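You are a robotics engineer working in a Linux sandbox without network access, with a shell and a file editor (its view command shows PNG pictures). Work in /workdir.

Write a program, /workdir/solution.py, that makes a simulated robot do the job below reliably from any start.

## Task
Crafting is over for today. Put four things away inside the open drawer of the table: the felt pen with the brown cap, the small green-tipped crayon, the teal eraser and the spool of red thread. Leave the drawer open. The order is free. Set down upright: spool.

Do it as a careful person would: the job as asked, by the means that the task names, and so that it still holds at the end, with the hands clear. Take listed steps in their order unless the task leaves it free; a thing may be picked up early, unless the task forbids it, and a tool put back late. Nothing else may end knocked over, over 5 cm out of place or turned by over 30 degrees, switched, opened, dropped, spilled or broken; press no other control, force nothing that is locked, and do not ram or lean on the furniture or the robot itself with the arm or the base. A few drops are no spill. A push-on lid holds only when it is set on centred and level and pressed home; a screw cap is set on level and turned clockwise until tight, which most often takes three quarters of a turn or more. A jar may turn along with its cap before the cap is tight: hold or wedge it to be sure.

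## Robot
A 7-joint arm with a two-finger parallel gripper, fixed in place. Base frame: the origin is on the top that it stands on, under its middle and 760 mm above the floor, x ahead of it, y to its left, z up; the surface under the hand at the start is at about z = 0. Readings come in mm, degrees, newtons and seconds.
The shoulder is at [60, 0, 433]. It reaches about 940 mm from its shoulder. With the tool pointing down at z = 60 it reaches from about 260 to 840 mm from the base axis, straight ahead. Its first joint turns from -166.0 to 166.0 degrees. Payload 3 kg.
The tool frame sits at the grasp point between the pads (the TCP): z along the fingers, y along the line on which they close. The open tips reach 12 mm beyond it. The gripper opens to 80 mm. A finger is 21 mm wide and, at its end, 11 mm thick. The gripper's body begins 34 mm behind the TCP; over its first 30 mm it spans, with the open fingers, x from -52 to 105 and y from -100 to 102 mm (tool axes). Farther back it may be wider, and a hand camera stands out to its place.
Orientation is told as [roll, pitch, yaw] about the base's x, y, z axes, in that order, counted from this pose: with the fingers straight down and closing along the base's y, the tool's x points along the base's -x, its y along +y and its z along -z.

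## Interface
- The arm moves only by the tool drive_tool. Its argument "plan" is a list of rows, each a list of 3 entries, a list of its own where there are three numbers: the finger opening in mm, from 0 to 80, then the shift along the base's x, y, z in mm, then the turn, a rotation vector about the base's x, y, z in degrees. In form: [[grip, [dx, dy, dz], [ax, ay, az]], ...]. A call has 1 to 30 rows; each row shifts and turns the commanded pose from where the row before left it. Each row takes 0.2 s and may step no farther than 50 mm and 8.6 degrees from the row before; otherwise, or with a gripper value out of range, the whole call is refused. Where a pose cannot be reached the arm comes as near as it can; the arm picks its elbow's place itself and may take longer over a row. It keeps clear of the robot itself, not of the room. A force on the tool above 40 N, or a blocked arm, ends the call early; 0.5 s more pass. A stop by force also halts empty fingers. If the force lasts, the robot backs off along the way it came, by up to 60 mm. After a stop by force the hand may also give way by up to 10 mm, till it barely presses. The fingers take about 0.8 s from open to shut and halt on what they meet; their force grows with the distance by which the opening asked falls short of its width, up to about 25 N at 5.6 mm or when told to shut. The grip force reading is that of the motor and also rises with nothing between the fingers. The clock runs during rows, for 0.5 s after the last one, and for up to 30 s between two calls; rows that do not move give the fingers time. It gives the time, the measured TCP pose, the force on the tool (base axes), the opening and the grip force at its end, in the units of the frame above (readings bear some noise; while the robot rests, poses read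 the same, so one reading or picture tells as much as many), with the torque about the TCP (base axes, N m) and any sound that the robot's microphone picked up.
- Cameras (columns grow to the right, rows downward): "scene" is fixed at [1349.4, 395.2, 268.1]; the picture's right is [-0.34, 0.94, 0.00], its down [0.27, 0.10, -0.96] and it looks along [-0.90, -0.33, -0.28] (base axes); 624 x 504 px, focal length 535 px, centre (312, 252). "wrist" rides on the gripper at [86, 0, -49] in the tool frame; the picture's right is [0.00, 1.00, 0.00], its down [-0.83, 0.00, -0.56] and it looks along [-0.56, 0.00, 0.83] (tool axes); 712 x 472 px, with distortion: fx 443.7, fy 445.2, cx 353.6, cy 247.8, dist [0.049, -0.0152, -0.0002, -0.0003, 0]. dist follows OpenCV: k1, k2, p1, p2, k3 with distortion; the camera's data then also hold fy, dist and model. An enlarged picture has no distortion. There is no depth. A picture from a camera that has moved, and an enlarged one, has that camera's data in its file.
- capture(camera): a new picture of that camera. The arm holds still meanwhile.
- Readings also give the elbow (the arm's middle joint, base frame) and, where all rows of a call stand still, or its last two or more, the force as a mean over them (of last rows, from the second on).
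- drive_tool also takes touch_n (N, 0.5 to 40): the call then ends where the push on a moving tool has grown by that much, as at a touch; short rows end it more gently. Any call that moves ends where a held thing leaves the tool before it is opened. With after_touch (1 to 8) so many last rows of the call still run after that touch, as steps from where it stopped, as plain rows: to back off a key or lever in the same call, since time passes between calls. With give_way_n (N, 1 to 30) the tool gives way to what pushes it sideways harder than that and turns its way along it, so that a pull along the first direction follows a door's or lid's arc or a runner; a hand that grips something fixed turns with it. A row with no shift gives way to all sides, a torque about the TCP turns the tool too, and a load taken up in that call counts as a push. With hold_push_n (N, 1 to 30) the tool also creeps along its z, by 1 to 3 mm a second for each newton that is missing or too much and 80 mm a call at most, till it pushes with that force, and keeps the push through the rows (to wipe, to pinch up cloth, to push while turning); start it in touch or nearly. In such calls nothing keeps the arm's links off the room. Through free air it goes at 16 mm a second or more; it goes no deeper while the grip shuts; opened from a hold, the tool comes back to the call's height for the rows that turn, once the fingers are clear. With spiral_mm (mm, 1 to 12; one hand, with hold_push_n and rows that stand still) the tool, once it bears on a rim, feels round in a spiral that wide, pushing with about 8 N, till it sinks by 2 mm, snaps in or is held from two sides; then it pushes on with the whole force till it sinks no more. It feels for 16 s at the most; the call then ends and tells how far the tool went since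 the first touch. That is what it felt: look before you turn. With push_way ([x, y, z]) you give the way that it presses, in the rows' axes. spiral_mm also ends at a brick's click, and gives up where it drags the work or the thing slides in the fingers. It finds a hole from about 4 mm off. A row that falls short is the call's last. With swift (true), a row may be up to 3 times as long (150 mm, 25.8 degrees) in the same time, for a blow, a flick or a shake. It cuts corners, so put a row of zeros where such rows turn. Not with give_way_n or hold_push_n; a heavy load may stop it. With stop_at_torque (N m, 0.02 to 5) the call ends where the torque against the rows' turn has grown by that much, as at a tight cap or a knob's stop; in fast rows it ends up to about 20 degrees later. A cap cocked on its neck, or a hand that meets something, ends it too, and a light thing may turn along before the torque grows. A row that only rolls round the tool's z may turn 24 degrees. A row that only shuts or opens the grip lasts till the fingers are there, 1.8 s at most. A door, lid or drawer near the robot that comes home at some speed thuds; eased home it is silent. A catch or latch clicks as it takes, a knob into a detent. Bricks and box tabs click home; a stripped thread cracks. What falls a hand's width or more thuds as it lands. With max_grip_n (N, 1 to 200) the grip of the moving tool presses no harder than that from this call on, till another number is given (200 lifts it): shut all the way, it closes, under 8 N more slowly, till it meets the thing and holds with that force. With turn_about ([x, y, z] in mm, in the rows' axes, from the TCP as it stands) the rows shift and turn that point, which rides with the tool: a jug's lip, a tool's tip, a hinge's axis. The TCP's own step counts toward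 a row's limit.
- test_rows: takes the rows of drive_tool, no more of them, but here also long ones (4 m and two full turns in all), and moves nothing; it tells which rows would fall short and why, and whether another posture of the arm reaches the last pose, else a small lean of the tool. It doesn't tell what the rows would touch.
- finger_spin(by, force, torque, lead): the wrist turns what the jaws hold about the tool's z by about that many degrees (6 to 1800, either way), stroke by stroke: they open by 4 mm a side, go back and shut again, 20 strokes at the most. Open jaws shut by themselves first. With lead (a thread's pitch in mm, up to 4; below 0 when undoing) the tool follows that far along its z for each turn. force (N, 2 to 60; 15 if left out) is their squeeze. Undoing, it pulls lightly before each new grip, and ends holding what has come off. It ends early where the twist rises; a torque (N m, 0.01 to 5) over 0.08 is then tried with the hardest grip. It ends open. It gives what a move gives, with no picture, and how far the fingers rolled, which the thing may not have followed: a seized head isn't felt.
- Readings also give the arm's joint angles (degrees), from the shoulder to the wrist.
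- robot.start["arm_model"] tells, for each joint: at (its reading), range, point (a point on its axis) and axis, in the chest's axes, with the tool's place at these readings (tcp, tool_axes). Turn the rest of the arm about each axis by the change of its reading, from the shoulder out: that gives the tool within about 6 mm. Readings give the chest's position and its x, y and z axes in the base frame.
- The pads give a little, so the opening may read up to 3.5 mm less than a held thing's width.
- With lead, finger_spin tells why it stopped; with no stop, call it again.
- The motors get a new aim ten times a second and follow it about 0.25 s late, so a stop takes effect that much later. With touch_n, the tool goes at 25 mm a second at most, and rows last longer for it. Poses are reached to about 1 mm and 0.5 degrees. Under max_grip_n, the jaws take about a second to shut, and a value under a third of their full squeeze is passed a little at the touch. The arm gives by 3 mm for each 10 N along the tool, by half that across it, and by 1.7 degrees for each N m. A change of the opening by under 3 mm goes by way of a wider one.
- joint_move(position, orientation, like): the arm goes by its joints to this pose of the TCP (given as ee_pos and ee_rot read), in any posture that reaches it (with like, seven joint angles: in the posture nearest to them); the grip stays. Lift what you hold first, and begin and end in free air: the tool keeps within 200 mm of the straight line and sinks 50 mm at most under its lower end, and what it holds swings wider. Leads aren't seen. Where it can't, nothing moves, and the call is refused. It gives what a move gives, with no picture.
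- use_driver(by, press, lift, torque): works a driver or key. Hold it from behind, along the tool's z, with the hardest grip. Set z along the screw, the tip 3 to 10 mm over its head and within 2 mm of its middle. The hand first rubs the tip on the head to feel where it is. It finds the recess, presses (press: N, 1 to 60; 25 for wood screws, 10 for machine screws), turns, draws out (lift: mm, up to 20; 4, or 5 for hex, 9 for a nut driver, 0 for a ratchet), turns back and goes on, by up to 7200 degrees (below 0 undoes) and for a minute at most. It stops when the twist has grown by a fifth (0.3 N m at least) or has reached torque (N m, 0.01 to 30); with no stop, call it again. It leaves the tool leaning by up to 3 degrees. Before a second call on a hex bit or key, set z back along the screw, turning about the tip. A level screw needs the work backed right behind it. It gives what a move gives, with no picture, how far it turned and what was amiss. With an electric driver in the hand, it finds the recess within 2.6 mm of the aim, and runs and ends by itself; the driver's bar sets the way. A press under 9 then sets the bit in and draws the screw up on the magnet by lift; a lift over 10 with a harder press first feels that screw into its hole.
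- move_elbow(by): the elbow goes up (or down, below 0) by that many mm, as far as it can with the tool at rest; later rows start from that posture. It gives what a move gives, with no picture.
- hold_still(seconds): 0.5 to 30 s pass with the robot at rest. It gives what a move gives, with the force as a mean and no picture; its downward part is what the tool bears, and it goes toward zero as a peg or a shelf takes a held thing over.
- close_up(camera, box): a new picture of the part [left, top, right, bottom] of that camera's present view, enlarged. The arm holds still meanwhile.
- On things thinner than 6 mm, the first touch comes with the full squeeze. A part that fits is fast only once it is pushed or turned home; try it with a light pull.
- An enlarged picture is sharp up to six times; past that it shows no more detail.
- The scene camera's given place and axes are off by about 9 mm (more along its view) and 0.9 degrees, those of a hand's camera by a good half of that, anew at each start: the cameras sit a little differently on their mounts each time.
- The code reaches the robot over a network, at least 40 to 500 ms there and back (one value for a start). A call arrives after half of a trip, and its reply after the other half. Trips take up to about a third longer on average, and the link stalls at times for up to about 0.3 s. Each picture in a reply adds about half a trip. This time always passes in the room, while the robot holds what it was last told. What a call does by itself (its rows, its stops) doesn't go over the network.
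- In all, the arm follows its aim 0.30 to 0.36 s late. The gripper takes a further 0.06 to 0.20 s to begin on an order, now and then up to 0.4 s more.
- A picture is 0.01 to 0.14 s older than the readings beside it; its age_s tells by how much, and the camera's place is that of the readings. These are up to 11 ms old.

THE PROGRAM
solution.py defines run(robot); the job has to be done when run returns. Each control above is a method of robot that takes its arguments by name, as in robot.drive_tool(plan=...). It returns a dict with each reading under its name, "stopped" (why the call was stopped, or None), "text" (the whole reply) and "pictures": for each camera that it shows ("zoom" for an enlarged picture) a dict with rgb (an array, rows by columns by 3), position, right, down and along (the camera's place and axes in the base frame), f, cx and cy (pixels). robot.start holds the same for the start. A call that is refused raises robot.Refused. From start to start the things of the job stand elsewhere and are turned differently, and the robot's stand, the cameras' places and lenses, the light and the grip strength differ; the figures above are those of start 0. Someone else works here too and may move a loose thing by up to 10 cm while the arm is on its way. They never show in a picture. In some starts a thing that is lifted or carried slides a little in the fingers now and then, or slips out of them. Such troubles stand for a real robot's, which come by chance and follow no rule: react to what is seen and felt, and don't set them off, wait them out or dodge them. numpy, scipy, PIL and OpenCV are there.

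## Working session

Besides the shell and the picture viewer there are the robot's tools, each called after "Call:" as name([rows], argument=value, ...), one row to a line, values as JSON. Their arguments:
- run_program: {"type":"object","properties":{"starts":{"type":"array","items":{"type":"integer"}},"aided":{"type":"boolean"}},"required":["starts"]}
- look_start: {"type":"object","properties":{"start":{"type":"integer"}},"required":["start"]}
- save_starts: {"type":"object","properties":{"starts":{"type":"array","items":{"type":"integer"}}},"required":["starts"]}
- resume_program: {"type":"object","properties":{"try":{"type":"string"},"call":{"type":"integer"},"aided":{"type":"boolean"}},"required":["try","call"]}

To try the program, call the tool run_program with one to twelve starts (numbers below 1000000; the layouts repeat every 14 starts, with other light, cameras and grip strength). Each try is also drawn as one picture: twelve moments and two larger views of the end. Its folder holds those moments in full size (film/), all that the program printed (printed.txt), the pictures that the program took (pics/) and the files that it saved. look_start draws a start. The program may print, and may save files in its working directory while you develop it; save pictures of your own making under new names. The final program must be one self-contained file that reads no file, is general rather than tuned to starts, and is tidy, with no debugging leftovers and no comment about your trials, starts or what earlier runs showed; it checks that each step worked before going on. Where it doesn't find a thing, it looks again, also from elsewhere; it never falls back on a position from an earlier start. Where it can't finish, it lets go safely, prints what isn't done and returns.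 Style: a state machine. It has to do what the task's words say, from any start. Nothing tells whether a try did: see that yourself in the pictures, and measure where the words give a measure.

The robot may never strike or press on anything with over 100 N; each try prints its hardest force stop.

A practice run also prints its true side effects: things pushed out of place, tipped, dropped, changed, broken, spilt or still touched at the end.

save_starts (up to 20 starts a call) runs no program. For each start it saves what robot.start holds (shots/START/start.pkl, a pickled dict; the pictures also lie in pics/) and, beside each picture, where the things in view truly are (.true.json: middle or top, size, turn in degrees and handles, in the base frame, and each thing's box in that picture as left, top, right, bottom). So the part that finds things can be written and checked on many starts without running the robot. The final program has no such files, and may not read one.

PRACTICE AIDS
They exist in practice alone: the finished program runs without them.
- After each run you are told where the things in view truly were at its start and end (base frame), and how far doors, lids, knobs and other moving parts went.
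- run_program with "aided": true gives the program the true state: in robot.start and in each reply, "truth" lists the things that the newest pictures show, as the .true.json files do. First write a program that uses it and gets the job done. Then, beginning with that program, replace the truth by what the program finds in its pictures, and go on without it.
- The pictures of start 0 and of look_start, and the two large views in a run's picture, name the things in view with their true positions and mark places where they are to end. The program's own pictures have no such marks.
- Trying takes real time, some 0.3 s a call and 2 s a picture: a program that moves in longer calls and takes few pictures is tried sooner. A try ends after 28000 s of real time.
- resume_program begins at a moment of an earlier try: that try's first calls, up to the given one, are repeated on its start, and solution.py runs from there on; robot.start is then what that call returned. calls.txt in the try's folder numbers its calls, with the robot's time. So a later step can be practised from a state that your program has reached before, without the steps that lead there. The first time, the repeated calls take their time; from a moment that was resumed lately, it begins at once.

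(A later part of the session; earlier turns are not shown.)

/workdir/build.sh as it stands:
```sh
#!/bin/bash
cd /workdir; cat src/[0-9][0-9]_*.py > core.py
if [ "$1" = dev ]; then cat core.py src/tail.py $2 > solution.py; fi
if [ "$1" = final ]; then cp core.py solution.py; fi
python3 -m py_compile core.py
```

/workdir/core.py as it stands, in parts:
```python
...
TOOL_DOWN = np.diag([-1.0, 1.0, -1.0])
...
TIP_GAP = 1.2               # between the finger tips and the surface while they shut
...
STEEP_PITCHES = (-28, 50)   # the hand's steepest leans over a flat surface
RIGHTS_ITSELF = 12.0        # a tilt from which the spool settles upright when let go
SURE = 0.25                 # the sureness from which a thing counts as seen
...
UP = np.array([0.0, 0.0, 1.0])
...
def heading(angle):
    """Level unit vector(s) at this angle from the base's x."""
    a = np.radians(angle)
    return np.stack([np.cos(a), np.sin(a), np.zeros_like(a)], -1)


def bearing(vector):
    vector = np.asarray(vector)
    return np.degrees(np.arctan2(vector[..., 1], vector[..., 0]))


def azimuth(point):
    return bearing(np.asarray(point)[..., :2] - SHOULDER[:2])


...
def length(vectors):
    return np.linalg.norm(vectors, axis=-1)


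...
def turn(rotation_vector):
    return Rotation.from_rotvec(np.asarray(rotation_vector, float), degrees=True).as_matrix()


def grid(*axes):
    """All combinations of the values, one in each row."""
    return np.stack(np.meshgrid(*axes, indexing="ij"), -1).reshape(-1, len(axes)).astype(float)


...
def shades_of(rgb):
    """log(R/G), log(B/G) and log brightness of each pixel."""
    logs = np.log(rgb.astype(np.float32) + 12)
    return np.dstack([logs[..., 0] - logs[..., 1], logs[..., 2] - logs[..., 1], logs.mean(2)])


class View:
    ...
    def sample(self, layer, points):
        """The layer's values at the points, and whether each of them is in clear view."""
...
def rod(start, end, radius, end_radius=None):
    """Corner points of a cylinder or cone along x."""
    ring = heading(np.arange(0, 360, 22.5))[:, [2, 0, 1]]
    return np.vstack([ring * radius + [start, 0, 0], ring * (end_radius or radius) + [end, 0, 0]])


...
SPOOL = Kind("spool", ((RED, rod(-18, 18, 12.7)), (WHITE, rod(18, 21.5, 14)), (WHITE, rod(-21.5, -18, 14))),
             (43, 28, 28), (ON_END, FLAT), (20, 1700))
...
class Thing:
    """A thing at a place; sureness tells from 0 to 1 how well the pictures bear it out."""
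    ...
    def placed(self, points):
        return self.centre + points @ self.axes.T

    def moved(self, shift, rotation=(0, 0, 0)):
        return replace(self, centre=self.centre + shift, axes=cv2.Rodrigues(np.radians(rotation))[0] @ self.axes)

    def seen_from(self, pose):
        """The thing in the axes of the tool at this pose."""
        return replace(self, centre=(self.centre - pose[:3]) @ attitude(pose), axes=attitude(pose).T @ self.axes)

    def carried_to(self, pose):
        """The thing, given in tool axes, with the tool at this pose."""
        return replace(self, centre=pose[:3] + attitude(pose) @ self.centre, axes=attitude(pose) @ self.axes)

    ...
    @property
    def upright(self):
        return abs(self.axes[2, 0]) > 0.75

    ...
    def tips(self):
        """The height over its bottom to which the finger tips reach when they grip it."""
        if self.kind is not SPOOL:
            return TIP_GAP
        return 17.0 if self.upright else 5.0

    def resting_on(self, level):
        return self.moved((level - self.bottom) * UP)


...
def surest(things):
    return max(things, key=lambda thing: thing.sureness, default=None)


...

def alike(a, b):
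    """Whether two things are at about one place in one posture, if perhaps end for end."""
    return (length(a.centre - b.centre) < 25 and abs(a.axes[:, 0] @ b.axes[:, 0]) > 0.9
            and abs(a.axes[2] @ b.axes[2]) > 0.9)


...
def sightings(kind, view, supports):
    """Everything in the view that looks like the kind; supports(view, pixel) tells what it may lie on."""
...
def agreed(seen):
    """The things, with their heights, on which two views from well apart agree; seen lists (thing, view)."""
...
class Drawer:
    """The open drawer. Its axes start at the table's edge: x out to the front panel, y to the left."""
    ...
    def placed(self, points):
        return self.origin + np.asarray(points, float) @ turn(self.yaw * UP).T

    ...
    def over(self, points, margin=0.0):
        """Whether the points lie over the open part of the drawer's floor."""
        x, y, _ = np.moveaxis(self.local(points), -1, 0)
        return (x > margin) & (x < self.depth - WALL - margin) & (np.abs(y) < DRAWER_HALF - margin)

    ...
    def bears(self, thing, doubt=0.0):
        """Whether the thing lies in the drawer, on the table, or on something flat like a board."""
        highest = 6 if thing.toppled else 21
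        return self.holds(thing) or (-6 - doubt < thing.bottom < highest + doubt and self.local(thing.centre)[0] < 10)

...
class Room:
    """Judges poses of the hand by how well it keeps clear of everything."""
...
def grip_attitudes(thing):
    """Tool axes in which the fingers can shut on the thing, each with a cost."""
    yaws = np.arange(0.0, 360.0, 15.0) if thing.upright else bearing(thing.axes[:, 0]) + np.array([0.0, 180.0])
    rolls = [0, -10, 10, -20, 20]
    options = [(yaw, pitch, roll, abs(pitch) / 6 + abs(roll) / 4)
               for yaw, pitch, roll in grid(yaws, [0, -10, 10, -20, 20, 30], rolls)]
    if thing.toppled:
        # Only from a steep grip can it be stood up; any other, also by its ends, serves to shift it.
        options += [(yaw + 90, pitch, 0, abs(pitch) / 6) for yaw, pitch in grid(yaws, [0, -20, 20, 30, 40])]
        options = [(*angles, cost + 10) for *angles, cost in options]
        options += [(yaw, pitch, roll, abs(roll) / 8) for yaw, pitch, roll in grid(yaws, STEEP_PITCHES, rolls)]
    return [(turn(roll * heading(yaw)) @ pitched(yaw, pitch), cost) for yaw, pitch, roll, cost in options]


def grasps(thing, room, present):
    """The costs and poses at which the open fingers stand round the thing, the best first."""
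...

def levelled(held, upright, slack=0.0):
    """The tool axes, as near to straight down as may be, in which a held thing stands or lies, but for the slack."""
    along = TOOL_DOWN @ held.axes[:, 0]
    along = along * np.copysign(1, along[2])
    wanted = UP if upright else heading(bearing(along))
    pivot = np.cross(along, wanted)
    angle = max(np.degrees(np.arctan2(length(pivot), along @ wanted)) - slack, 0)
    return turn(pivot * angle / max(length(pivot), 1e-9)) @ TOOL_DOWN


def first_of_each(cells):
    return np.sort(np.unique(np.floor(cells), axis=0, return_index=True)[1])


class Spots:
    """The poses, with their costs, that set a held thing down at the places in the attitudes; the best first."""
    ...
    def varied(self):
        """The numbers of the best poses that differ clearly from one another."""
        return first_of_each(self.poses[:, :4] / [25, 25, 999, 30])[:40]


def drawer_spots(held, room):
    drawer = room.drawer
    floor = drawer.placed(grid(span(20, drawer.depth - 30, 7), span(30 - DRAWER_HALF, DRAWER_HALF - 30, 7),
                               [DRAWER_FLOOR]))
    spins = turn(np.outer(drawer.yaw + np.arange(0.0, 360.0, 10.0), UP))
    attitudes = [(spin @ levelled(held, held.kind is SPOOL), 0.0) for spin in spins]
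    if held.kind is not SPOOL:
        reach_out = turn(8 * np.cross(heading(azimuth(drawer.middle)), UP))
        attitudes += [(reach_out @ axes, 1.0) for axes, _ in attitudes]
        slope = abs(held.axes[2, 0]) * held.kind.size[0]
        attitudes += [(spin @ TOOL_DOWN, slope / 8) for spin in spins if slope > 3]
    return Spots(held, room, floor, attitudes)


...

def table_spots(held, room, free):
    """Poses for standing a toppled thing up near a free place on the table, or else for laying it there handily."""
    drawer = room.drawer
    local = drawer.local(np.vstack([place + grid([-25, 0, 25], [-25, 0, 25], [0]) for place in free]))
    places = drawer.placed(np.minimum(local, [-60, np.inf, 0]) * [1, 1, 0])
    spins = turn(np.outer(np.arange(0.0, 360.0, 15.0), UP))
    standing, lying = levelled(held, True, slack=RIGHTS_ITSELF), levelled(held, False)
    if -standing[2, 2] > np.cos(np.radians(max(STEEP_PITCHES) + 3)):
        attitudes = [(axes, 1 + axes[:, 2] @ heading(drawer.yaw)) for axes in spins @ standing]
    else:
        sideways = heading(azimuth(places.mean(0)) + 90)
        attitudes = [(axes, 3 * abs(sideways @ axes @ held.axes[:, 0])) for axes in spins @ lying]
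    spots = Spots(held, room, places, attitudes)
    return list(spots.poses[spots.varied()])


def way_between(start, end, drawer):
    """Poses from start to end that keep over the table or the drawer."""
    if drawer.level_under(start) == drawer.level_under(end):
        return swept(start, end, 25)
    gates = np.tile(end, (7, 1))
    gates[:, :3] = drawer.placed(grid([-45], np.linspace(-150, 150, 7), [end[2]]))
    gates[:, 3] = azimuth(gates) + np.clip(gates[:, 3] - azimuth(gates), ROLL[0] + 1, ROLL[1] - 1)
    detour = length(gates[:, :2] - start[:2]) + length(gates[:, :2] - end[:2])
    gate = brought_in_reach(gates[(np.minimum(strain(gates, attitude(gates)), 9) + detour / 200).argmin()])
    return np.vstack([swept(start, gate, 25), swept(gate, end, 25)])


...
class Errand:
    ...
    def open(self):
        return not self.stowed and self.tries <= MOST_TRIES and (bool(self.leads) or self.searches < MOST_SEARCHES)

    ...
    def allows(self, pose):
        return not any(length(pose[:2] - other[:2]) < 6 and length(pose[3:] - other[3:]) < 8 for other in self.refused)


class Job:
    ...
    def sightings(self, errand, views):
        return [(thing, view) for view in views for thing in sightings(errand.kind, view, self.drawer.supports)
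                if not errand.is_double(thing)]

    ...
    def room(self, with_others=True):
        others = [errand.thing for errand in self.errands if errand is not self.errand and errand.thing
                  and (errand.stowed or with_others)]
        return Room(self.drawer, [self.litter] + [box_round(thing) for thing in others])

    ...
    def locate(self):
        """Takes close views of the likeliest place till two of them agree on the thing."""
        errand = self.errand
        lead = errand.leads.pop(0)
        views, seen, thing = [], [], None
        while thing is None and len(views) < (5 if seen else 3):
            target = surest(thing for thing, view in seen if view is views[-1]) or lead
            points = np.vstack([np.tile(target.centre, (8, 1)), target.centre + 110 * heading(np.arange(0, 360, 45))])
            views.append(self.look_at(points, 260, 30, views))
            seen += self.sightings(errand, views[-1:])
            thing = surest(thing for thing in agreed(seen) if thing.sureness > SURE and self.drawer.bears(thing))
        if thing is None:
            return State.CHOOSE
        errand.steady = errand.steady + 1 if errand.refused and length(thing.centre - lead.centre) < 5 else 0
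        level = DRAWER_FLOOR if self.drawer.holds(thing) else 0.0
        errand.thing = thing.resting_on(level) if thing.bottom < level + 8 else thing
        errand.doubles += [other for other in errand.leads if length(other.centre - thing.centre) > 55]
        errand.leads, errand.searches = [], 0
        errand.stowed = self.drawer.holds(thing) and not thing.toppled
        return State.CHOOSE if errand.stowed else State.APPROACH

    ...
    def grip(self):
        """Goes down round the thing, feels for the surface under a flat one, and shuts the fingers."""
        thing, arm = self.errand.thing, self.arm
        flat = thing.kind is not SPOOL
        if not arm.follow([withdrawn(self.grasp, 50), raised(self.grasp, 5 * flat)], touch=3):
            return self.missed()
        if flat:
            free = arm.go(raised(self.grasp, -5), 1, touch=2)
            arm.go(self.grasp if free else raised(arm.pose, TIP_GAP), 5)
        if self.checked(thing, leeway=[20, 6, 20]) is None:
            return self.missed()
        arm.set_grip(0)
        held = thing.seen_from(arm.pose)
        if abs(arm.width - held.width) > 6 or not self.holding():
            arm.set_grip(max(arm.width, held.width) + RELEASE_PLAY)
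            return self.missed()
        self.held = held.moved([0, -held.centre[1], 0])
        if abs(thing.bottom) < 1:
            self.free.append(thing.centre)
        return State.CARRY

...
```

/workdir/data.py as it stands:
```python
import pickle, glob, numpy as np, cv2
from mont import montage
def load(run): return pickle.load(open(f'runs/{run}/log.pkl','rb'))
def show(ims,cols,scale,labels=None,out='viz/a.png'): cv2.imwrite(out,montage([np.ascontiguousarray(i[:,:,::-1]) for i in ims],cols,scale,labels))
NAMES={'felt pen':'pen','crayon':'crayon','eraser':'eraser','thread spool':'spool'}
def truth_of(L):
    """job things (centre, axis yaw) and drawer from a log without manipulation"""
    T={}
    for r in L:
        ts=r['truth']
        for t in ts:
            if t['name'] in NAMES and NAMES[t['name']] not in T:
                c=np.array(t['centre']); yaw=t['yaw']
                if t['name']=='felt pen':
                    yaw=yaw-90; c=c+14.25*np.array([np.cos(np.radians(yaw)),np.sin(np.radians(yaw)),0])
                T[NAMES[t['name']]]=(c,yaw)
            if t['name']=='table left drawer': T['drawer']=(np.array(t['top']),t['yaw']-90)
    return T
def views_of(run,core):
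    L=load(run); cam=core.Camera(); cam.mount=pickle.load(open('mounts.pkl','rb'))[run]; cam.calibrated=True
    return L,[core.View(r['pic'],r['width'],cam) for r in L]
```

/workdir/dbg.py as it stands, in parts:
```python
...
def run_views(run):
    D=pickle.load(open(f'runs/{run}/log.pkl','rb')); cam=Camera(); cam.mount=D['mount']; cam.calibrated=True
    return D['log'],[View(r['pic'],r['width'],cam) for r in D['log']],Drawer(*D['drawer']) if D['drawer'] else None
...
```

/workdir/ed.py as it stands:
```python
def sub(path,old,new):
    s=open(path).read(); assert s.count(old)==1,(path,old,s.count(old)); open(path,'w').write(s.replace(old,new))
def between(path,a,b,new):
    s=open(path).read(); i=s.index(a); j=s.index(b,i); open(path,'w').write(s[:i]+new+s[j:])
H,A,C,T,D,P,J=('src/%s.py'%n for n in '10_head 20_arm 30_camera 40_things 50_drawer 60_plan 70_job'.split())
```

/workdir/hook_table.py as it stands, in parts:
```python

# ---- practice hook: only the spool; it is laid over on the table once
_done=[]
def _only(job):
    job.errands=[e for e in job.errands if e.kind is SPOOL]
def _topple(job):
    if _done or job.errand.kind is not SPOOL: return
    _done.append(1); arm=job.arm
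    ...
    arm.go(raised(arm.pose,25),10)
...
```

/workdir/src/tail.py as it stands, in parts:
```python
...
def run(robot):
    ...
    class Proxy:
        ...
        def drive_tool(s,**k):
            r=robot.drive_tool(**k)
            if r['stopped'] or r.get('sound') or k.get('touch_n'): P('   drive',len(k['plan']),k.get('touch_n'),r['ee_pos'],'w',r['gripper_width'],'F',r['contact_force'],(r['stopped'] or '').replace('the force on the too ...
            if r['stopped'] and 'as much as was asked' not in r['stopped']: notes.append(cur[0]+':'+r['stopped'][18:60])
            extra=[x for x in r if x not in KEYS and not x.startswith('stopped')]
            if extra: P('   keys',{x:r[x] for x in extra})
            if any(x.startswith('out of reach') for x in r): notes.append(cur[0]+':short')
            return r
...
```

```bash
cd /workdir && grep -n -A8 "approach -> GRIP t 132.6" runs/016_start8/trace.txt | cut -c1-250;  grep -n -A8 "approach -> GRIP t 161.2" runs/016_start3/trace.txt | cut -c1-250; grep -n -A6 "approach -> GRIP t 190.9" runs/016_start3/trace.txt | cut -c1-250; grep -n -A6 "approach -> GRIP t 154.3" runs/016_start9/trace.txt | cut -c1-250
```

```text
42:approach -> GRIP t 132.6 cpu 0.4 spool [684.9  48.3  14. ] yaw 43  s 0.60 w 46.1 j [-29  50  32 121  31  -4 -83]
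43-  grasp [682.3  46.   20.5  42.7  19.  -20.6] spot [714.9  53.5  28.7  90.  -50.    0. ] [-67.8 -13.7  28.7]
44-   drive 3 3 [683.0, 45.8, 20.5] w 46.1 F [0.1, 0.5, -0.3]  
45-   pic 20 [683.   45.8  20.5  42.4  18.9 -20.7]
46-grip -> LOCATE t 139.2 cpu 0.3 spool [684.9  48.3  14. ] yaw 43  s 0.60 w 37.6 j [-23  61  29 109  28  -5 -83]
47-   elbow [-22  43  28 118  33   1 -80] [-16  42  24 116  49   4 -92]
48-   pic 21 [642.9   5.7 181.7  44.9   0.2  -0.2]
49-   pic 22 [642.3  88.8 180.1 -45.   -0.1   0.1]
50-locate -> APPROACH t 148.4 cpu 1.0 spool [685.8  47.5  14. ] yaw 43  s 0.73 w 0.0 j [ 40  34 -31 117  30  36  33]
51:approach -> GRIP t 161.2 cpu 0.4 spool [ 182.5 -338.2   14. ] yaw -1  s 0.57 w 46.1 j [-114   31   32  149   83   11 -168]
52-  grasp [ 179.1 -338.1   20.5   -1.3   -0.7  -28. ] spot [ 166.7 -365.4   28.7   75.   -48.3   12.9] [-260.9  276.4   28.7]
53-   drive 3 3 [180.5, -340.1, 21.1] w 46.1 F [-0.1, -0.5, 0.0]  
54-   pic 24 [ 180.5 -340.1   21.1   -1.    -0.6  -28. ]
55-grip -> LOCATE t 169.3 cpu 0.2 spool [ 182.5 -338.2   14. ] yaw -1  s 0.57 w 37.7 j [-108   46   30  137  105    6 -190]
56-   elbow [-115   23   40  153   82   12 -157] [-106   20   32  153   85   16 -158]
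57-   pic 25 [ 122.2 -339.4  183.2    0.1    0.    -0. ]
58-   pic 26 [ 182.9 -401.1  179.5   90.1   -0.1   -0.2]
59-locate -> APPROACH t 179.7 cpu 1.2 spool [ 182.6 -341.    14. ] yaw -2  s 0.71 w 0.2 j [ -83   10    9  152   -5   17 -159]
62:approach -> GRIP t 190.9 cpu 0.5 spool [ 182.1 -340.2   14. ] yaw -0  s 0.79 w 45.8 j [-36  41 -11 126 -31  55 -17]
63-  grasp [ 190.2 -340.3   20.8   -0.5    0.4   50. ] spot [ 216.7 -365.4   33.2 -105.   -27.     7.2] [-225.6  240.9   33.2]
64-   drive 3 3 [190.0, -341.9, 18.9] w 45.8 F [0.6, 0.5, 0.1]  
65-   pic 28 [ 190.  -341.9   18.9   -0.4    0.2   50.5]
66-grip -> CARRY t 197.2 cpu 0.2 spool [ 182.1 -340.2   14. ] yaw -0  s 0.79 w 26.5 j [-37  47 -15 129 -37  45 -14]
67-   elbow [-36  37 -16 135 -37  50 -16] [-36  37 -16 135 -37  50 -16]
68-   elbow [-20  34 -38 147 -49  13  50] [-44  28 -17 145 -69  24  63]
40:approach -> GRIP t 154.3 cpu 0.5 spool [392.5 302.8  14. ] yaw 75  s 0.57 w 45.6 j [  38   29    2  139  127   19 -162]
41-  grasp [391.6 299.5  20.5  74.7  27.   -7.4] spot [424.1 340.3  28.7 150.  -25.  -43.3] [-180.   213.3   28.7]
42-   drive 3 3 [393.8, 301.3, 18.9] w 45.6 F [-0.4, 0.0, -0.4]  
43-   pic 20 [393.8 301.3  18.9  74.6  27.   -7.2]
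44-grip -> CARRY t 161.4 cpu 0.3 spool [392.5 302.8  14. ] yaw 75  s 0.57 w 26.4 j [  42   43    0  127  135   20 -166]
45-   elbow [  87   48  -27  121  136   -5 -178] [  87   48  -27  121  136   -5 -178]
46-   pic 21 [423.6 339.8  85.9 149.8 -24.9 -43.3]
```

```bash
cd /workdir && sed -i 's/\.upright\b/.on_end/g; s/def upright(self)/def on_end(self)/' src/*.py && python3 - <<'E'
from ed import *
sub(T,'''        return self.kind is SPOOL and not self.on_end
''','''        return self.kind is SPOOL and self.axes[2, 0] < 0.75
''')
between(T,'''        if self.kind is not SPOOL:
            return TIP_GAP''','''    def resting_on''','''        return 17.0 if self.on_end else TIP_GAP

''')
sub(T,'''def alike(a, b):''','''def headed(spool, views):
    """The spool with its x towards its top, the end with the dark hole; None if no view shows an end well."""
    votes = []
    for view in views:
        facing = (view.place - spool.centre) @ spool.axes[:, 0] / length(view.place - spool.centre)
        end = np.copysign(spool.kind.size[0] / 2, facing)
        rings = np.array([rod(end, end, radius) for radius in (0.5, 2, 3.5, 5, 9)])
        shades, clear = view.sample(shades_of(cv2.GaussianBlur(view.rgb, (0, 0), 0.8)), spool.placed(rings))
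        hole = np.median(shades[-1, :, 2]) - shades[:-1, :, 2].min()
        if abs(facing) > 0.35 and clear.all():
            votes.append(facing if hole > 0.2 else -facing)
    if not votes:
        return None
    return spool if sum(votes) > 0 else spool.moved(0, 180 * spool.axes[:, 1])


def alike(a, b):''')
E
./build.sh; python3 - <<'E'
from dbg import *
import glob
res=[]
for run in sorted(glob.glob('runs/01[456]_*')):
    run=run[5:]
    log,views,dr=run_views(run)
    out=[]
    for i,(r,v) in enumerate(zip(log,views)):
        # locate views followed by an approach
        if r['tag']=='locate' and r['kind']=='spool':
            tr=[x for x in r['truth'] if x['name']=='thread spool']
            ss=sightings(SPOOL,v,dr.supports)
            if not ss: continue
            t=ss[0]
            if tr and length(t.centre-tr[0]['centre'])>12: continue
            facing=(v.place-t.centre)@t.axes[:,0]/length(v.place-t.centre)
            end=np.copysign(21.5,facing)
            rings=np.array([rod(end,end,radius) for radius in (0.5,2,3.5,5,9)])
            sh,cl=v.sample(shades_of(cv2.GaussianBlur(v.rgb,(0,0),0.8)),t.placed(rings))
            out.append('%d:t%s f%.2f h%.2f'%(i,tr[0].get('tilt') if tr else '?',abs(facing),np.median(sh[-1,:,2])-sh[:-1,:,2].min()))
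    print(run,' | '.join(out))
E
```

```text
014_start10 71:t0 f0.82 h1.54 | 72:t0 f0.82 h1.77 | 79:t0 f0.88 h1.28 | 80:t0 f0.88 h1.23
014_start11 38:t0 f0.83 h1.65 | 39:t0 f0.83 h1.60 | 41:t0 f0.82 h1.60 | 42:t0 f0.83 h1.39 | 49:t0 f0.89 h1.69 | 50:t0 f0.89 h1.63 | 67:t0 f0.89 h1.78 | 68:t0 f0.89 h1.68
014_start12 65:t0 f0.82 h1.29 | 66:t0 f0.82 h1.29 | 73:t0 f0.89 h1.30 | 74:t0 f0.88 h0.91
014_start13 42:t0 f0.82 h1.40 | 43:t0 f0.83 h1.84 | 50:t0 f0.89 h1.25 | 51:t0 f0.89 h1.47
014_start7 55:t0 f0.83 h1.55 | 56:t0 f0.83 h1.73 | 59:t0 f0.92 h2.29 | 60:t0 f0.83 h1.50 | 67:t0 f0.89 h1.49 | 68:t0 f0.83 h1.53
014_start8 42:t0 f0.83 h1.72 | 43:t0 f0.83 h1.56 | 47:t90 f0.21 h0.14 | 48:t90 f0.53 h0.71 | 51:t90 f0.55 h0.66 | 52:t90 f0.03 h0.02 | 55:t90 f0.56 h0.67 | 56:t90 f0.03 h0.04 | 59:t90 f0.55 h0.67 | 60:t90 f0.03 h0.04 | 63:t90 f0.56 h0.67 | 64:t90 f0.03 h0.04 | 67:t90 f0.56 h0.64 | 68:t90 f0.03 h-0.01 | 71:t90 f0.55 h0.68 | 72:t90 f0.07 h0.05 | 75:t90 f0.55 h0.59 | 76:t90 f0.03 h-0.00 | 79:t90 f0.55 h0.62 | 80:t90 f0.03 h0.02 | 83:t90 f0.55 h0.63 | 84:t90 f0.09 h0.06
015_start0 37:t0 f0.83 h1.40 | 38:t0 f0.83 h1.73 | 45:t0 f0.89 h1.45 | 46:t0 f0.89 h1.36
015_start1 37:t0 f0.83 h1.65 | 38:t0 f0.82 h1.58 | 45:t0 f0.88 h1.38 | 46:t0 f0.88 h1.65
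015_start10 35:t0 f0.82 h1.48 | 36:t0 f0.82 h1.82 | 43:t0 f0.89 h1.35 | 44:t0 f0.88 h1.23 | 53:t0 f0.88 h1.32 | 54:t0 f0.89 h1.44
015_start12 42:t0 f0.82 h1.29 | 43:t0 f0.82 h1.28 | 50:t0 f0.89 h1.31 | 51:t0 f0.88 h1.01
015_start2 31:t0 f0.82 h1.45 | 32:t0 f0.82 h1.60 | 39:t0 f0.89 h1.40 | 40:t0 f0.89 h1.24 | 53:t0 f0.88 h1.37 | 54:t0 f0.82 h1.04
015_start3 41:t0 f0.83 h1.63 | 42:t0 f0.76 h1.28 | 49:t0 f0.89 h1.36 | 50:t0 f0.89 h1.33
015_start4 44:t0 f0.83 h1.05 | 45:t0 f0.83 h1.44 | 48:t0 f0.85 h1.33 | 49:t0 f0.82 h1.69 | 56:t0 f0.89 h1.25 | 57:t0 f0.83 h1.00
015_start5 42:t0 f0.82 h1.48 | 43:t0 f0.82 h1.68 | 50:t0 f0.88 h1.38 | 51:t0 f0.88 h1.50
015_start6 38:t0 f0.82 h1.67 | 39:t0 f0.82 h1.34 | 46:t0 f0.88 h1.32 | 47:t0 f0.88 h1.31
015_start8 42:t0 f0.83 h1.24 | 43:t0 f0.83 h1.95 | 50:t0 f0.89 h1.43 | 51:t0 f0.89 h1.40
015_start9 37:t0 f0.83 h1.58 | 38:t0 f0.82 h1.80 | 45:t0 f0.88 h1.46 | 46:t0 f0.89 h1.55
016_start0 13:t0 f0.82 h1.45 | 14:t0 f0.83 h1.83 | 17:t90 f0.62 h0.19 | 18:t90 f0.20 h0.16 | 21:t90 f0.55 h0.19 | 22:t90 f0.01 h0.02 | 27:t0 f0.84 h1.82 | 28:t0 f0.83 h1.82 | 35:t0 f0.89 h1.15 | 36:t0 f0.89 h1.33
016_start3 13:t0 f0.83 h1.44 | 14:t0 f0.83 h1.42 | 17:t0 f0.96 h2.04 | 18:t0 f0.83 h2.04 | 21:t90 f0.48 h0.67 | 22:t90 f0.01 h0.00 | 25:t90 f0.55 h0.69 | 26:t90 f0.01 h0.03 | 31:t180 f0.85 h0.12 | 32:t180 f0.83 h0.11 | 39:t? f0.89 h0.00 | 40:t? f0.89 h0.00
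016_start5 13:t0 f0.82 h1.42 | 14:t0 f0.82 h1.42 | 17:t0 f0.82 h1.85 | 18:t0 f0.82 h2.00 | 21:t90 f0.64 h0.12 | 22:t90 f0.18 h0.09 | 25:t90 f0.57 h0.13 | 26:t90 f0.07 h0.08 | 29:t90 f0.57 h0.12 | 30:t90 f0.03 h0.04 | 33:t90 f0.58 h0.12 | 34:t90 f0.07 h0.09 | 37:t90 f0.57 h0.10 | 38:t90 f0.02 h0.01 | 41:t90 f0.57 h0.10 | 42:t90 f0.02 h0.04 | 47:t90 f0.01 h0.02 | 48:t90 f0.57 h0.58 | 51:t90 f0.56 h0.50 | 52:t90 f0.07 h0.31 | 57:t0 f0.83 h1.92 | 58:t0 f0.82 h1.98
016_start8 13:t0 f0.83 h1.35 | 14:t0 f0.83 h1.89 | 17:t90 f0.44 h0.63 | 18:t90 f0.11 h0.10 | 21:t90 f0.55 h0.73 | 22:t90 f0.10 h0.13 | 25:t90 f0.56 h0.68 | 26:t90 f0.09 h0.11 | 29:t90 f0.55 h0.63 | 30:t90 f0.10 h0.13 | 33:t90 f0.57 h0.66 | 34:t90 f0.08 h0.14 | 37:t90 f0.56 h0.68 | 38:t90 f0.09 h0.13 | 41:t90 f0.56 h0.72 | 42:t90 f0.10 h0.15 | 45:t90 f0.56 h0.64 | 46:t90 f0.09 h0.17 | 51:t90 f0.01 h0.03 | 52:t90 f0.56 h0.17 | 55:t90 f0.56 h0.16 | 56:t90 f0.03 h0.05
016_start9 13:t0 f0.83 h1.54 | 14:t0 f0.83 h1.77 | 17:t90 f0.48 h0.90 | 18:t90 f0.17 h0.05 | 22:t90 f0.46 h0.73 | 23:t90 f0.21 h0.08 | 26:t90 f0.55 h0.13 | 27:t90 f0.12 h0.04 | 32:t? f0.84 h0.05 | 33:t? f0.83 h0.08 | 40:t? f0.89 h0.02 | 41:t? f0.89 h0.00
```

```bash
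cd /workdir && python3 - <<'E'
from ed import *
sub(T,'hole > 0.2 else','hole > 0.33 else')
between(P,'    rolls = [0, -10','    return [(turn(roll','''    options = [(yaw, pitch, roll, abs(pitch) / 6 + abs(roll) / 4)
               for yaw, pitch, roll in grid(yaws, [0, -10, 10, -20, 20, 30], [0, -10, 10, -20, 20])]
    if thing.toppled:
        # Only a steep grip that leans over its top can right it; any other, also by its ends, serves to shift it.
        options += [(yaw + 90, pitch, roll, cost) for yaw, pitch, roll, cost in options if not thing.on_end]
        options = [(*angles, cost + 10) for *angles, cost in options]
        options += [(yaw, pitch, 0, 0) for yaw, pitch in grid(yaws, STEEP_PITCHES)
                    if pitch * heading(yaw) @ thing.axes[:, 0] > -1]
''')
between(P,'def levelled','def first_of_each','''def levelled(held, rise):
    """The tool axes, as near to straight down as may be, in which a held thing's x rises by this angle.

    Where that takes a steep lean, the last of the way is left to the thing itself.
    """
    along = TOOL_DOWN @ held.axes[:, 0]
    missing = rise - np.degrees(np.arctan2(along[2], length(along[:2])))
    limit = max(abs(missing) - RIGHTS_ITSELF, -min(STEEP_PITCHES))
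    return turn(np.cross(heading(bearing(along)), UP) * np.clip(missing, -limit, limit)) @ TOOL_DOWN


''')
sub(P,'levelled(held, held.kind is SPOOL)','levelled(held, 90 if held.kind is SPOOL else 0)')
between(P,'def table_spots','def way_between','''def table_spots(held, room, free):
    """Poses for setting a toppled thing down near a free place on the table, as far righted as the grip allows."""
    drawer = room.drawer
    local = drawer.local(np.vstack([place + grid([-25, 0, 25], [-25, 0, 25], [0]) for place in free]))
    places = drawer.placed(np.minimum(local, [-70, np.inf, 0]) * [1, 1, 0])
    spins = turn(np.outer(np.arange(0.0, 360.0, 15.0), UP))
    inward = -heading(azimuth(places.mean(0)))
    for rise in (90, 0, -90):
        attitudes = [(axes, 1 + axes[:, 2] @ heading(drawer.yaw) - inward @ axes @ held.axes[:, 0])
                     for axes in spins @ levelled(held, rise)]
        spots = Spots(held, room, places, attitudes)
        if len(spots.costs):
            return list(spots.poses[spots.varied()])
    return []


''')
sub(J,'''            thing = surest(thing for thing in agreed(seen) if thing.sureness > SURE and self.drawer.bears(thing))
''','''            thing = surest(thing for thing in agreed(seen) if thing.sureness > SURE and self.drawer.bears(thing))
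            if thing and thing.kind is SPOOL:
                thing = headed(thing, views)
''')
sub(J,'flat = thing.kind is not SPOOL','flat = not thing.on_end')
sub(J,'abs(arm.width - held.width) > 6','abs(arm.width - held.width) > 8')
sub('src/tail.py',"            extra=[x","            if len(k['plan'])==1 and k['plan'][0][0]==0 and cur[0]=='grip': P('   shut',r['ee_pos'],'w',r['gripper_width'],'F',r['contact_force'])\n            extra=[x")
E
./build.sh; cat > evalgrasp.py <<'E'
from dbg import *
import sys,time
for run in ['015_start8','015_start3','015_start9','015_start1']:
    D=pickle.load(open(f'runs/{run}/log.pkl','rb')); dr=Drawer(*D['drawer']); room=Room(dr,[])
    rng=np.random.default_rng(0); present=np.array([500,0,200,0,0,0.])
    n=ok=st=0; t0=time.time(); fails=[]
    for k in range(60):
        yaw=rng.uniform(0,360); p=[rng.uniform(0,227),rng.uniform(-195,195),-99]
        t=Thing(SPOOL,dr.placed(p),turn((dr.yaw+yaw)*UP))
        if not dr.over(t.placed(SPOOL.corners),0).all(): continue
        g=grasps(t,room,present); n+=1; ok+=bool(g); st+=bool(g) and g[0][0]<8
        if not g: fails.append((int(p[0]),int(p[1]),int(yaw%180)))
    print(run,'drawer',n,ok,st,'%.2f s'%((time.time()-t0)/n),fails)
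    n=ok=st=sp=0
    for k in range(40):
        yaw=rng.uniform(0,360); p=dr.placed([rng.uniform(-250,-20),rng.uniform(-250,400),14])
        if not 300<length(p[:2])<800: continue
        t=Thing(SPOOL,p,turn(yaw*UP)); g=grasps(t,room,present); n+=1; ok+=bool(g); st+=bool(g) and g[0][0]<8
        if g:
            h=t.seen_from(g[0][1]); s=table_spots(h,room,[p]); sp+= bool(s) and h.carried_to(s[0]).axes[2,0]>.9
    print(run,'table',n,ok,st,sp)
E
python3 evalgrasp.py
```

```text
015_start8 drawer 42 24 0 0.29 s [(184, 160, 5), (195, 16, 63), (88, -142, 67), (201, 169, 174), (189, 111, 30), (198, -172, 86), (34, -19, 121), (45, -159, 145), (142, 166, 37), (26, 89, 155), (100, 168, 14), (116, 167, 92), (190, -168, 23), (51, -146, 139), (192, -138, 33), (82, -164, 3), (28, 142, 159), (71, -123, 178)]
015_start8 table 27 27 25 25
015_start3 drawer 42 25 0 0.26 s [(184, 160, 5), (195, 16, 63), (88, -142, 67), (201, 169, 174), (189, 111, 30), (198, -172, 86), (34, -19, 121), (45, -159, 145), (142, 166, 37), (26, 89, 155), (100, 168, 14), (116, 167, 92), (190, -168, 23), (51, -146, 139), (192, -138, 33), (82, -164, 3), (28, 142, 159)]
015_start3 table 27 27 24 24
015_start9 drawer 42 11 0 0.28 s [(184, 160, 5), (195, 16, 63), (88, -142, 67), (119, -74, 79), (201, 169, 174), (129, -69, 128), (76, -42, 33), (51, 48, 140), (189, 111, 30), (198, -172, 86), (34, -19, 121), (45, -159, 145), (142, 166, 37), (120, 111, 179), (26, 89, 155), (108, -104, 116), (100, 168, 14), (116, 167, 92), (190, -168, 23), (58, -100, 22), (51, -146, 139), (127, -82, 111), (185, 49, 148), (83, 20, 165), (192, -138, 33), (82, -164, 3), (62, 79, 54), (28, 142, 159), (86, -27, 21), (115, -60, 137), (71, -123, 178)]
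015_start9 table 27 27 22 22
015_start1 drawer 42 24 0 0.38 s [(184, 160, 5), (195, 16, 63), (88, -142, 67), (201, 169, 174), (189, 111, 30), (198, -172, 86), (34, -19, 121), (45, -159, 145), (142, 166, 37), (26, 89, 155), (100, 168, 14), (116, 167, 92), (190, -168, 23), (51, -146, 139), (192, -138, 33), (82, -164, 3), (28, 142, 159), (71, -123, 178)]
015_start1 table 30 30 24 24
```

```bash
cd /workdir && ./build.sh dev hook_table.py
```

```text
(no output)
```

Call:
run_program(starts=[0,8,3,5,9,11], aided=true)

```text
start 0: the program ran to its end; ended at 354 s after 219 calls; force stops 0; side effects: thread spool tipped; picture: runs/018_start0/film.png
truly, at the start (base frame, mm): felt pen middle [287.0, -252.0, 21.0], turned -127.0 degrees; table left drawer top [650.0, 200.0, -113.0], turned 180.0 degrees; crayon middle [613.0, 51.0, 4.0], turned -107.0 degrees; eraser middle [464.0, -14.0, 6.0], turned -117.0 degrees; thread spool middle [521.0, 40.0, 22.0], turned 30.0 degrees; card fence middle [349.0, -250.0, 16.0], turned 144.0 degrees; pen cap middle [224.0, -204.0, 22.0], turned -127.0 degrees
truly, at the end (base frame, mm): felt pen middle [287.0, -252.0, 21.0], turned -127.0 degrees; table left drawer top [650.0, 200.0, -113.0], turned 180.0 degrees; crayon middle [613.0, 51.0, 4.0], turned -107.0 degrees; eraser middle [460.0, -14.0, 6.0], turned -112.0 degrees; thread spool middle [547.0, 49.0, 14.0], turned -90.0 degrees; card fence middle [349.0, -250.0, 16.0], turned 144.0 degrees; crayon middle [539.0, 244.0, -109.0], turned 157.0 degrees; left table drawer middle [650.0, 213.0, -90.0], slid to 310.0 (shut 0.0, open 310.0); pen cap middle [224.0, -204.0, 22.0], turned -127.0 degrees
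truly, parts that move: glue gun trigger turns from 0 (shut) to 24 (open) degrees: -0 at the start, -0 to -0 on the way, -0 at the end; wire stand turns from 0 (shut) to 125 (open) degrees: -0 at the start, -0 to -0 on the way, -0 at the end; left table drawer slides from 0 (shut) to 310 (open) mm: 310 at the start, 310 to 310 on the way, 310 at the end
The spool slipped out of the fingers.
Not put away: spool
sur SP:loc app gri car SP:loc app gri SP:loc app gri car set let SP:loc app SP:loc app SP:loc app SP:loc app gri SP:loc app gri car set let SP:loc app gri SP:loc app gri car set let SP:loc app fin ['locate:short', 'locate:short', 'approach:short']

start 8: the program ran to its end; ended at 240 s after 139 calls; force stops 0; side effects: none; picture: runs/018_start8/film.png
truly, at the start (base frame, mm): felt pen middle [337.0, -251.0, 21.0], turned -127.0 degrees; table left drawer top [700.0, 200.0, -113.0], turned 180.0 degrees; crayon middle [653.0, -79.0, 4.0], turned -62.0 degrees; eraser middle [781.0, 7.0, 6.0], turned 164.0 degrees; thread spool middle [690.0, 78.0, 22.0], turned 43.0 degrees; crayon middle [588.0, 245.0, -109.0], turned 157.0 degrees; left table drawer middle [700.0, 213.0, -90.0], slid to 310.0 (shut 0.0, open 310.0)
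truly, at the end (base frame, mm): felt pen middle [337.0, -251.0, 21.0], turned -127.0 degrees; table left drawer top [700.0, 200.0, -113.0], turned 180.0 degrees; crayon middle [653.0, -79.0, 4.0], turned -62.0 degrees; eraser middle [781.0, 7.0, 6.0], turned 164.0 degrees; thread spool middle [659.0, 265.0, -91.0], turned -114.0 degrees; crayon middle [588.0, 245.0, -109.0], turned 157.0 degrees; left table drawer middle [700.0, 213.0, -90.0], slid to 310.0 (shut 0.0, open 310.0)
truly, parts that move: left table drawer slides from 0 (shut) to 310 (open) mm: 310 at the start, 310 to 310 on the way, 310 at the end; glue gun trigger turns from 0 (shut) to 24 (open) degrees: -0 at the start, -0 to -0 on the way, -0 at the end; wire stand turns from 0 (shut) to 125 (open) degrees: -0 at the start, -0 to -0 on the way, -0 at the end
The spool slipped out of the fingers.
All four things are in the drawer.
sur SP:loc app SP:loc app gri car SP:loc app gri car set let SP:ok SP:loc fin

start 3: the program ran to its end; ended at 346 s after 188 calls; force stops 2, the hardest at 40 N; side effects: thread spool tipped; picture: runs/018_start3/film.png
truly, at the start (base frame, mm): felt pen middle [25.0, -380.0, 21.0], turned -172.0 degrees; table left drawer top [601.0, -318.0, -113.0], turned 135.0 degrees; crayon middle [447.0, -508.0, 4.0], turned 31.0 degrees; eraser middle [305.0, -307.0, 6.0], turned 86.0 degrees; thread spool middle [196.0, -255.0, 22.0], turned 35.0 degrees; card fence middle [70.0, -424.0, 16.0], turned 99.0 degrees; pen cap middle [14.0, -303.0, 22.0], turned -172.0 degrees; bamboo board middle [16.0, -456.0, 8.0], turned 128.0 degrees
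truly, at the end (base frame, mm): felt pen middle [19.0, -381.0, 21.0], turned -172.0 degrees; table left drawer top [601.0, -318.0, -113.0], turned 135.0 degrees; crayon middle [447.0, -508.0, 4.0], turned 31.0 degrees; eraser middle [305.0, -307.0, 6.0], turned 86.0 degrees; thread spool middle [115.0, -312.0, 14.0], turned 147.0 degrees; card fence middle [70.0, -424.0, 16.0], turned 99.0 degrees; bamboo board middle [16.0, -456.0, 8.0], turned 128.0 degrees; pen cap middle [8.0, -304.0, 22.0], turned -172.0 degrees; long foam slab middle [-138.0, -590.0, 11.0], turned 129.0 degrees; craft chick middle [-32.0, -719.0, 38.0], turned 121.0 degrees; small foam block middle [-250.0, -441.0, 11.0], turned 144.0 degrees; drip tile middle [-180.0, -216.0, 3.0], turned 118.0 degrees; foam egg middle [45.0, -754.0, 27.0], turned 65.0 degrees
truly, parts that move: left table drawer slides from 0 (shut) to 310 (open) mm: 310 at the start, 310 to 310 on the way, 310 at the end; right table drawer slides from 0 (shut) to 310 (open) mm: 0 at the start, 0 to 0 on the way, 0 at the end; wire stand turns from 0 (shut) to 125 (open) degrees: -0 at the start, -0 to -0 on the way, -0 at the end
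The spool slipped out of the fingers.
Not put away: spool
sur SP:loc app SP:loc app gri car SP:loc app gri SP:loc app gri SP:loc app gri SP:loc app gri SP:loc app gri SP:loc app gri SP:loc app gri SP:loc app gri SP:loc app fin ['grip:the force on the tool passed its limit at ', 'grip:the force on the tool passed its limit at ']

start 5: the program ran to its end; ended at 364 s after 183 calls; force stops 0; side effects: thread spool tipped; thread spool was dropped, not set down; picture: runs/018_start5/film.png
truly, at the start (base frame, mm): felt pen middle [380.0, 25.0, 21.0], turned -82.0 degrees; table left drawer top [318.0, 601.0, -113.0], turned -135.0 degrees; crayon middle [371.0, 246.0, 4.0], turned 33.0 degrees; eraser middle [441.0, 433.0, 6.0], turned 104.0 degrees; thread spool middle [445.0, 567.0, 22.0], turned -172.0 degrees; card fence middle [424.0, 70.0, 16.0], turned -171.0 degrees; bamboo board middle [456.0, 16.0, 8.0], turned -142.0 degrees; pen cap middle [303.0, 14.0, 22.0], turned -82.0 degrees; foam crumb middle [667.0, -33.0, 3.0], turned -70.0 degrees; long foam slab middle [590.0, -138.0, 11.0], turned -141.0 degrees; foam egg middle [754.0, 45.0, 27.0], turned 155.0 degrees; craft chick middle [719.0, -32.0, 38.0], turned -149.0 degrees; art brush middle [740.0, 327.0, 5.0], turned -134.0 degrees; art brush middle [728.0, 357.0, 5.0], turned -131.0 degrees; foam ball middle [793.0, 93.0, 20.0], turned -135.0 degrees
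truly, at the end (base frame, mm): felt pen middle [380.0, 25.0, 21.0], turned -82.0 degrees; table left drawer top [318.0, 601.0, -113.0], turned -135.0 degrees; crayon middle [371.0, 246.0, 4.0], turned 33.0 degrees; eraser middle [440.0, 433.0, 6.0], turned 104.0 degrees; thread spool middle [407.0, 603.0, -99.0], turned 73.0 degrees; card fence middle [424.0, 70.0, 16.0], turned -171.0 degrees; pen cap middle [303.0, 14.0, 22.0], turned -82.0 degrees; crayon middle [208.0, 554.0, -109.0], turned -158.0 degrees; left table drawer middle [309.0, 610.0, -90.0], slid to 310.0 (shut 0.0, open 310.0)
truly, parts that move: glue gun trigger turns from 0 (shut) to 24 (open) degrees: -0 at the start, -0 to -0 on the way, -0 at the end; left table drawer slides from 0 (shut) to 310 (open) mm: 310 at the start, 310 to 310 on the way, 310 at the end
The spool slipped out of the fingers.
The spool slipped out of the fingers.
The spool slipped out of the fingers.
All four things are in the drawer.
sur SP:loc app gri car SP:loc app gri SP:loc app gri car SP:loc app gri SP:loc app gri SP:loc app gri car SP:loc app SP:loc app SP:loc fin ['carry:the held thing left the tool; the commande', 'carry: the held thing left the tool; the command']

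start 9: the program ran to its end; ended at 423 s after 233 calls; force stops 0; side effects: thread spool tipped; picture: runs/018_start9/film.png
truly, at the start (base frame, mm): felt pen middle [451.0, 96.0, 21.0], turned -82.0 degrees; table left drawer top [389.0, 672.0, -113.0], turned -135.0 degrees; crayon middle [496.0, 554.0, 4.0], turned -62.0 degrees; eraser middle [404.0, 531.0, 6.0], turned -73.0 degrees; thread spool middle [398.0, 312.0, 22.0], turned -38.0 degrees
truly, at the end (base frame, mm): felt pen middle [451.0, 96.0, 21.0], turned -82.0 degrees; table left drawer top [389.0, 672.0, -113.0], turned -135.0 degrees; crayon middle [496.0, 554.0, 4.0], turned -62.0 degrees; eraser middle [404.0, 531.0, 6.0], turned -73.0 degrees; thread spool middle [426.0, 403.0, 14.0], turned 28.0 degrees; pen cap middle [374.0, 85.0, 22.0], turned -82.0 degrees; card fence middle [495.0, 141.0, 16.0], turned -171.0 degrees; bamboo board middle [527.0, 87.0, 8.0], turned -142.0 degrees
truly, parts that move: glue gun trigger turns from 0 (shut) to 24 (open) degrees: -0 at the start, -0 to -0 on the way, -0 at the end; socket switch turns from -11 (shut) to 11 (open) degrees: -11 at the start, -11 to -11 on the way, -11 at the end; left table drawer slides from 0 (shut) to 310 (open) mm: 310 at the start, 310 to 310 on the way, 310 at the end
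The spool slipped out of the fingers.
The spool slipped out of the fingers.
The spool slipped out of the fingers.
Not put away: spool
sur SP:loc app gri car SP:loc app gri SP:loc app gri SP:loc app gri car set let SP:loc app SP:loc app gri car SP:loc app gri SP:loc app gri car set let SP:loc app gri car set let SP:loc app gri car SP:loc app fin ['grip:short', 'approach:short', 'carry:the held thing left the tool; the commande', 'thread spool slid [ 2. -0.  5.] tilt 13', 'thread spool slid [ 2. -0.  6.] tilt 13', 'locate:the held thing left the tool; the commande']

start 11: the program ran to its end; ended at 403 s after 228 calls; force stops 1, the hardest at 40 N; side effects: thread spool tipped; picture: runs/018_start11/film.png
truly, at the start (base frame, mm): felt pen middle [613.0, 251.0, 21.0], turned 53.0 degrees; table left drawer top [250.0, -200.0, -113.0], turned 0.0 degrees; crayon middle [552.0, 116.0, 4.0], turned -3.0 degrees; eraser middle [334.0, 57.0, 6.0], turned -40.0 degrees; thread spool middle [544.0, 71.0, 22.0], turned 95.0 degrees; card fence middle [550.0, 250.0, 16.0], turned -36.0 degrees; bamboo board middle [566.0, 311.0, 8.0], turned -7.0 degrees; pen cap middle [676.0, 204.0, 22.0], turned 53.0 degrees; art brush middle [133.0, 262.0, 5.0], turned 4.0 degrees; art brush middle [145.0, 292.0, 5.0], turned 1.0 degrees; foam egg middle [335.0, 502.0, 27.0], turned -70.0 degrees
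truly, at the end (base frame, mm): felt pen middle [613.0, 251.0, 21.0], turned 53.0 degrees; table left drawer top [250.0, -200.0, -113.0], turned 0.0 degrees; crayon middle [541.0, 124.0, 4.0], turned 21.0 degrees; eraser middle [334.0, 57.0, 6.0], turned -40.0 degrees; thread spool middle [563.0, 103.0, 14.0], turned -119.0 degrees; card fence middle [550.0, 249.0, 16.0], turned -36.0 degrees; pen cap middle [676.0, 204.0, 22.0], turned 53.0 degrees; bamboo board middle [566.0, 311.0, 8.0], turned -7.0 degrees
truly, parts that move: sharpener crank turns from 0 (shut) to 360 (open) degrees: 0 at the start, 0 to 0 on the way, 0 at the end; left table drawer slides from 0 (shut) to 310 (open) mm: 310 at the start, 310 to 310 on the way, 310 at the end; right table drawer slides from 0 (shut) to 310 (open) mm: 0 at the start, 0 to 0 on the way, 0 at the end; wire stand turns from 0 (shut) to 125 (open) degrees: -0 at the start, -0 to -0 on the way, -0 at the end
The spool slipped out of the fingers.
Not put away: spool
sur SP:loc app gri car SP:loc app gri SP:loc app gri car set let SP:loc app gri SP:loc app gri SP:loc app gri SP:loc app gri SP:loc app gri SP:loc app gri car set let SP:loc app gri car set fin ['thread spool slid [ 0.  9. -6.] tilt 35', 'thread spool slid [ 0. 10. -6.] tilt 34', 'grip:the force on the tool passed its limit at ', 'thread spool slid [ 8. -7.  2.] tilt 95', 'thread spool slid [ 8. -6.  2.] tilt 95', 'finish: the arm was blocked (forearm on something']
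```

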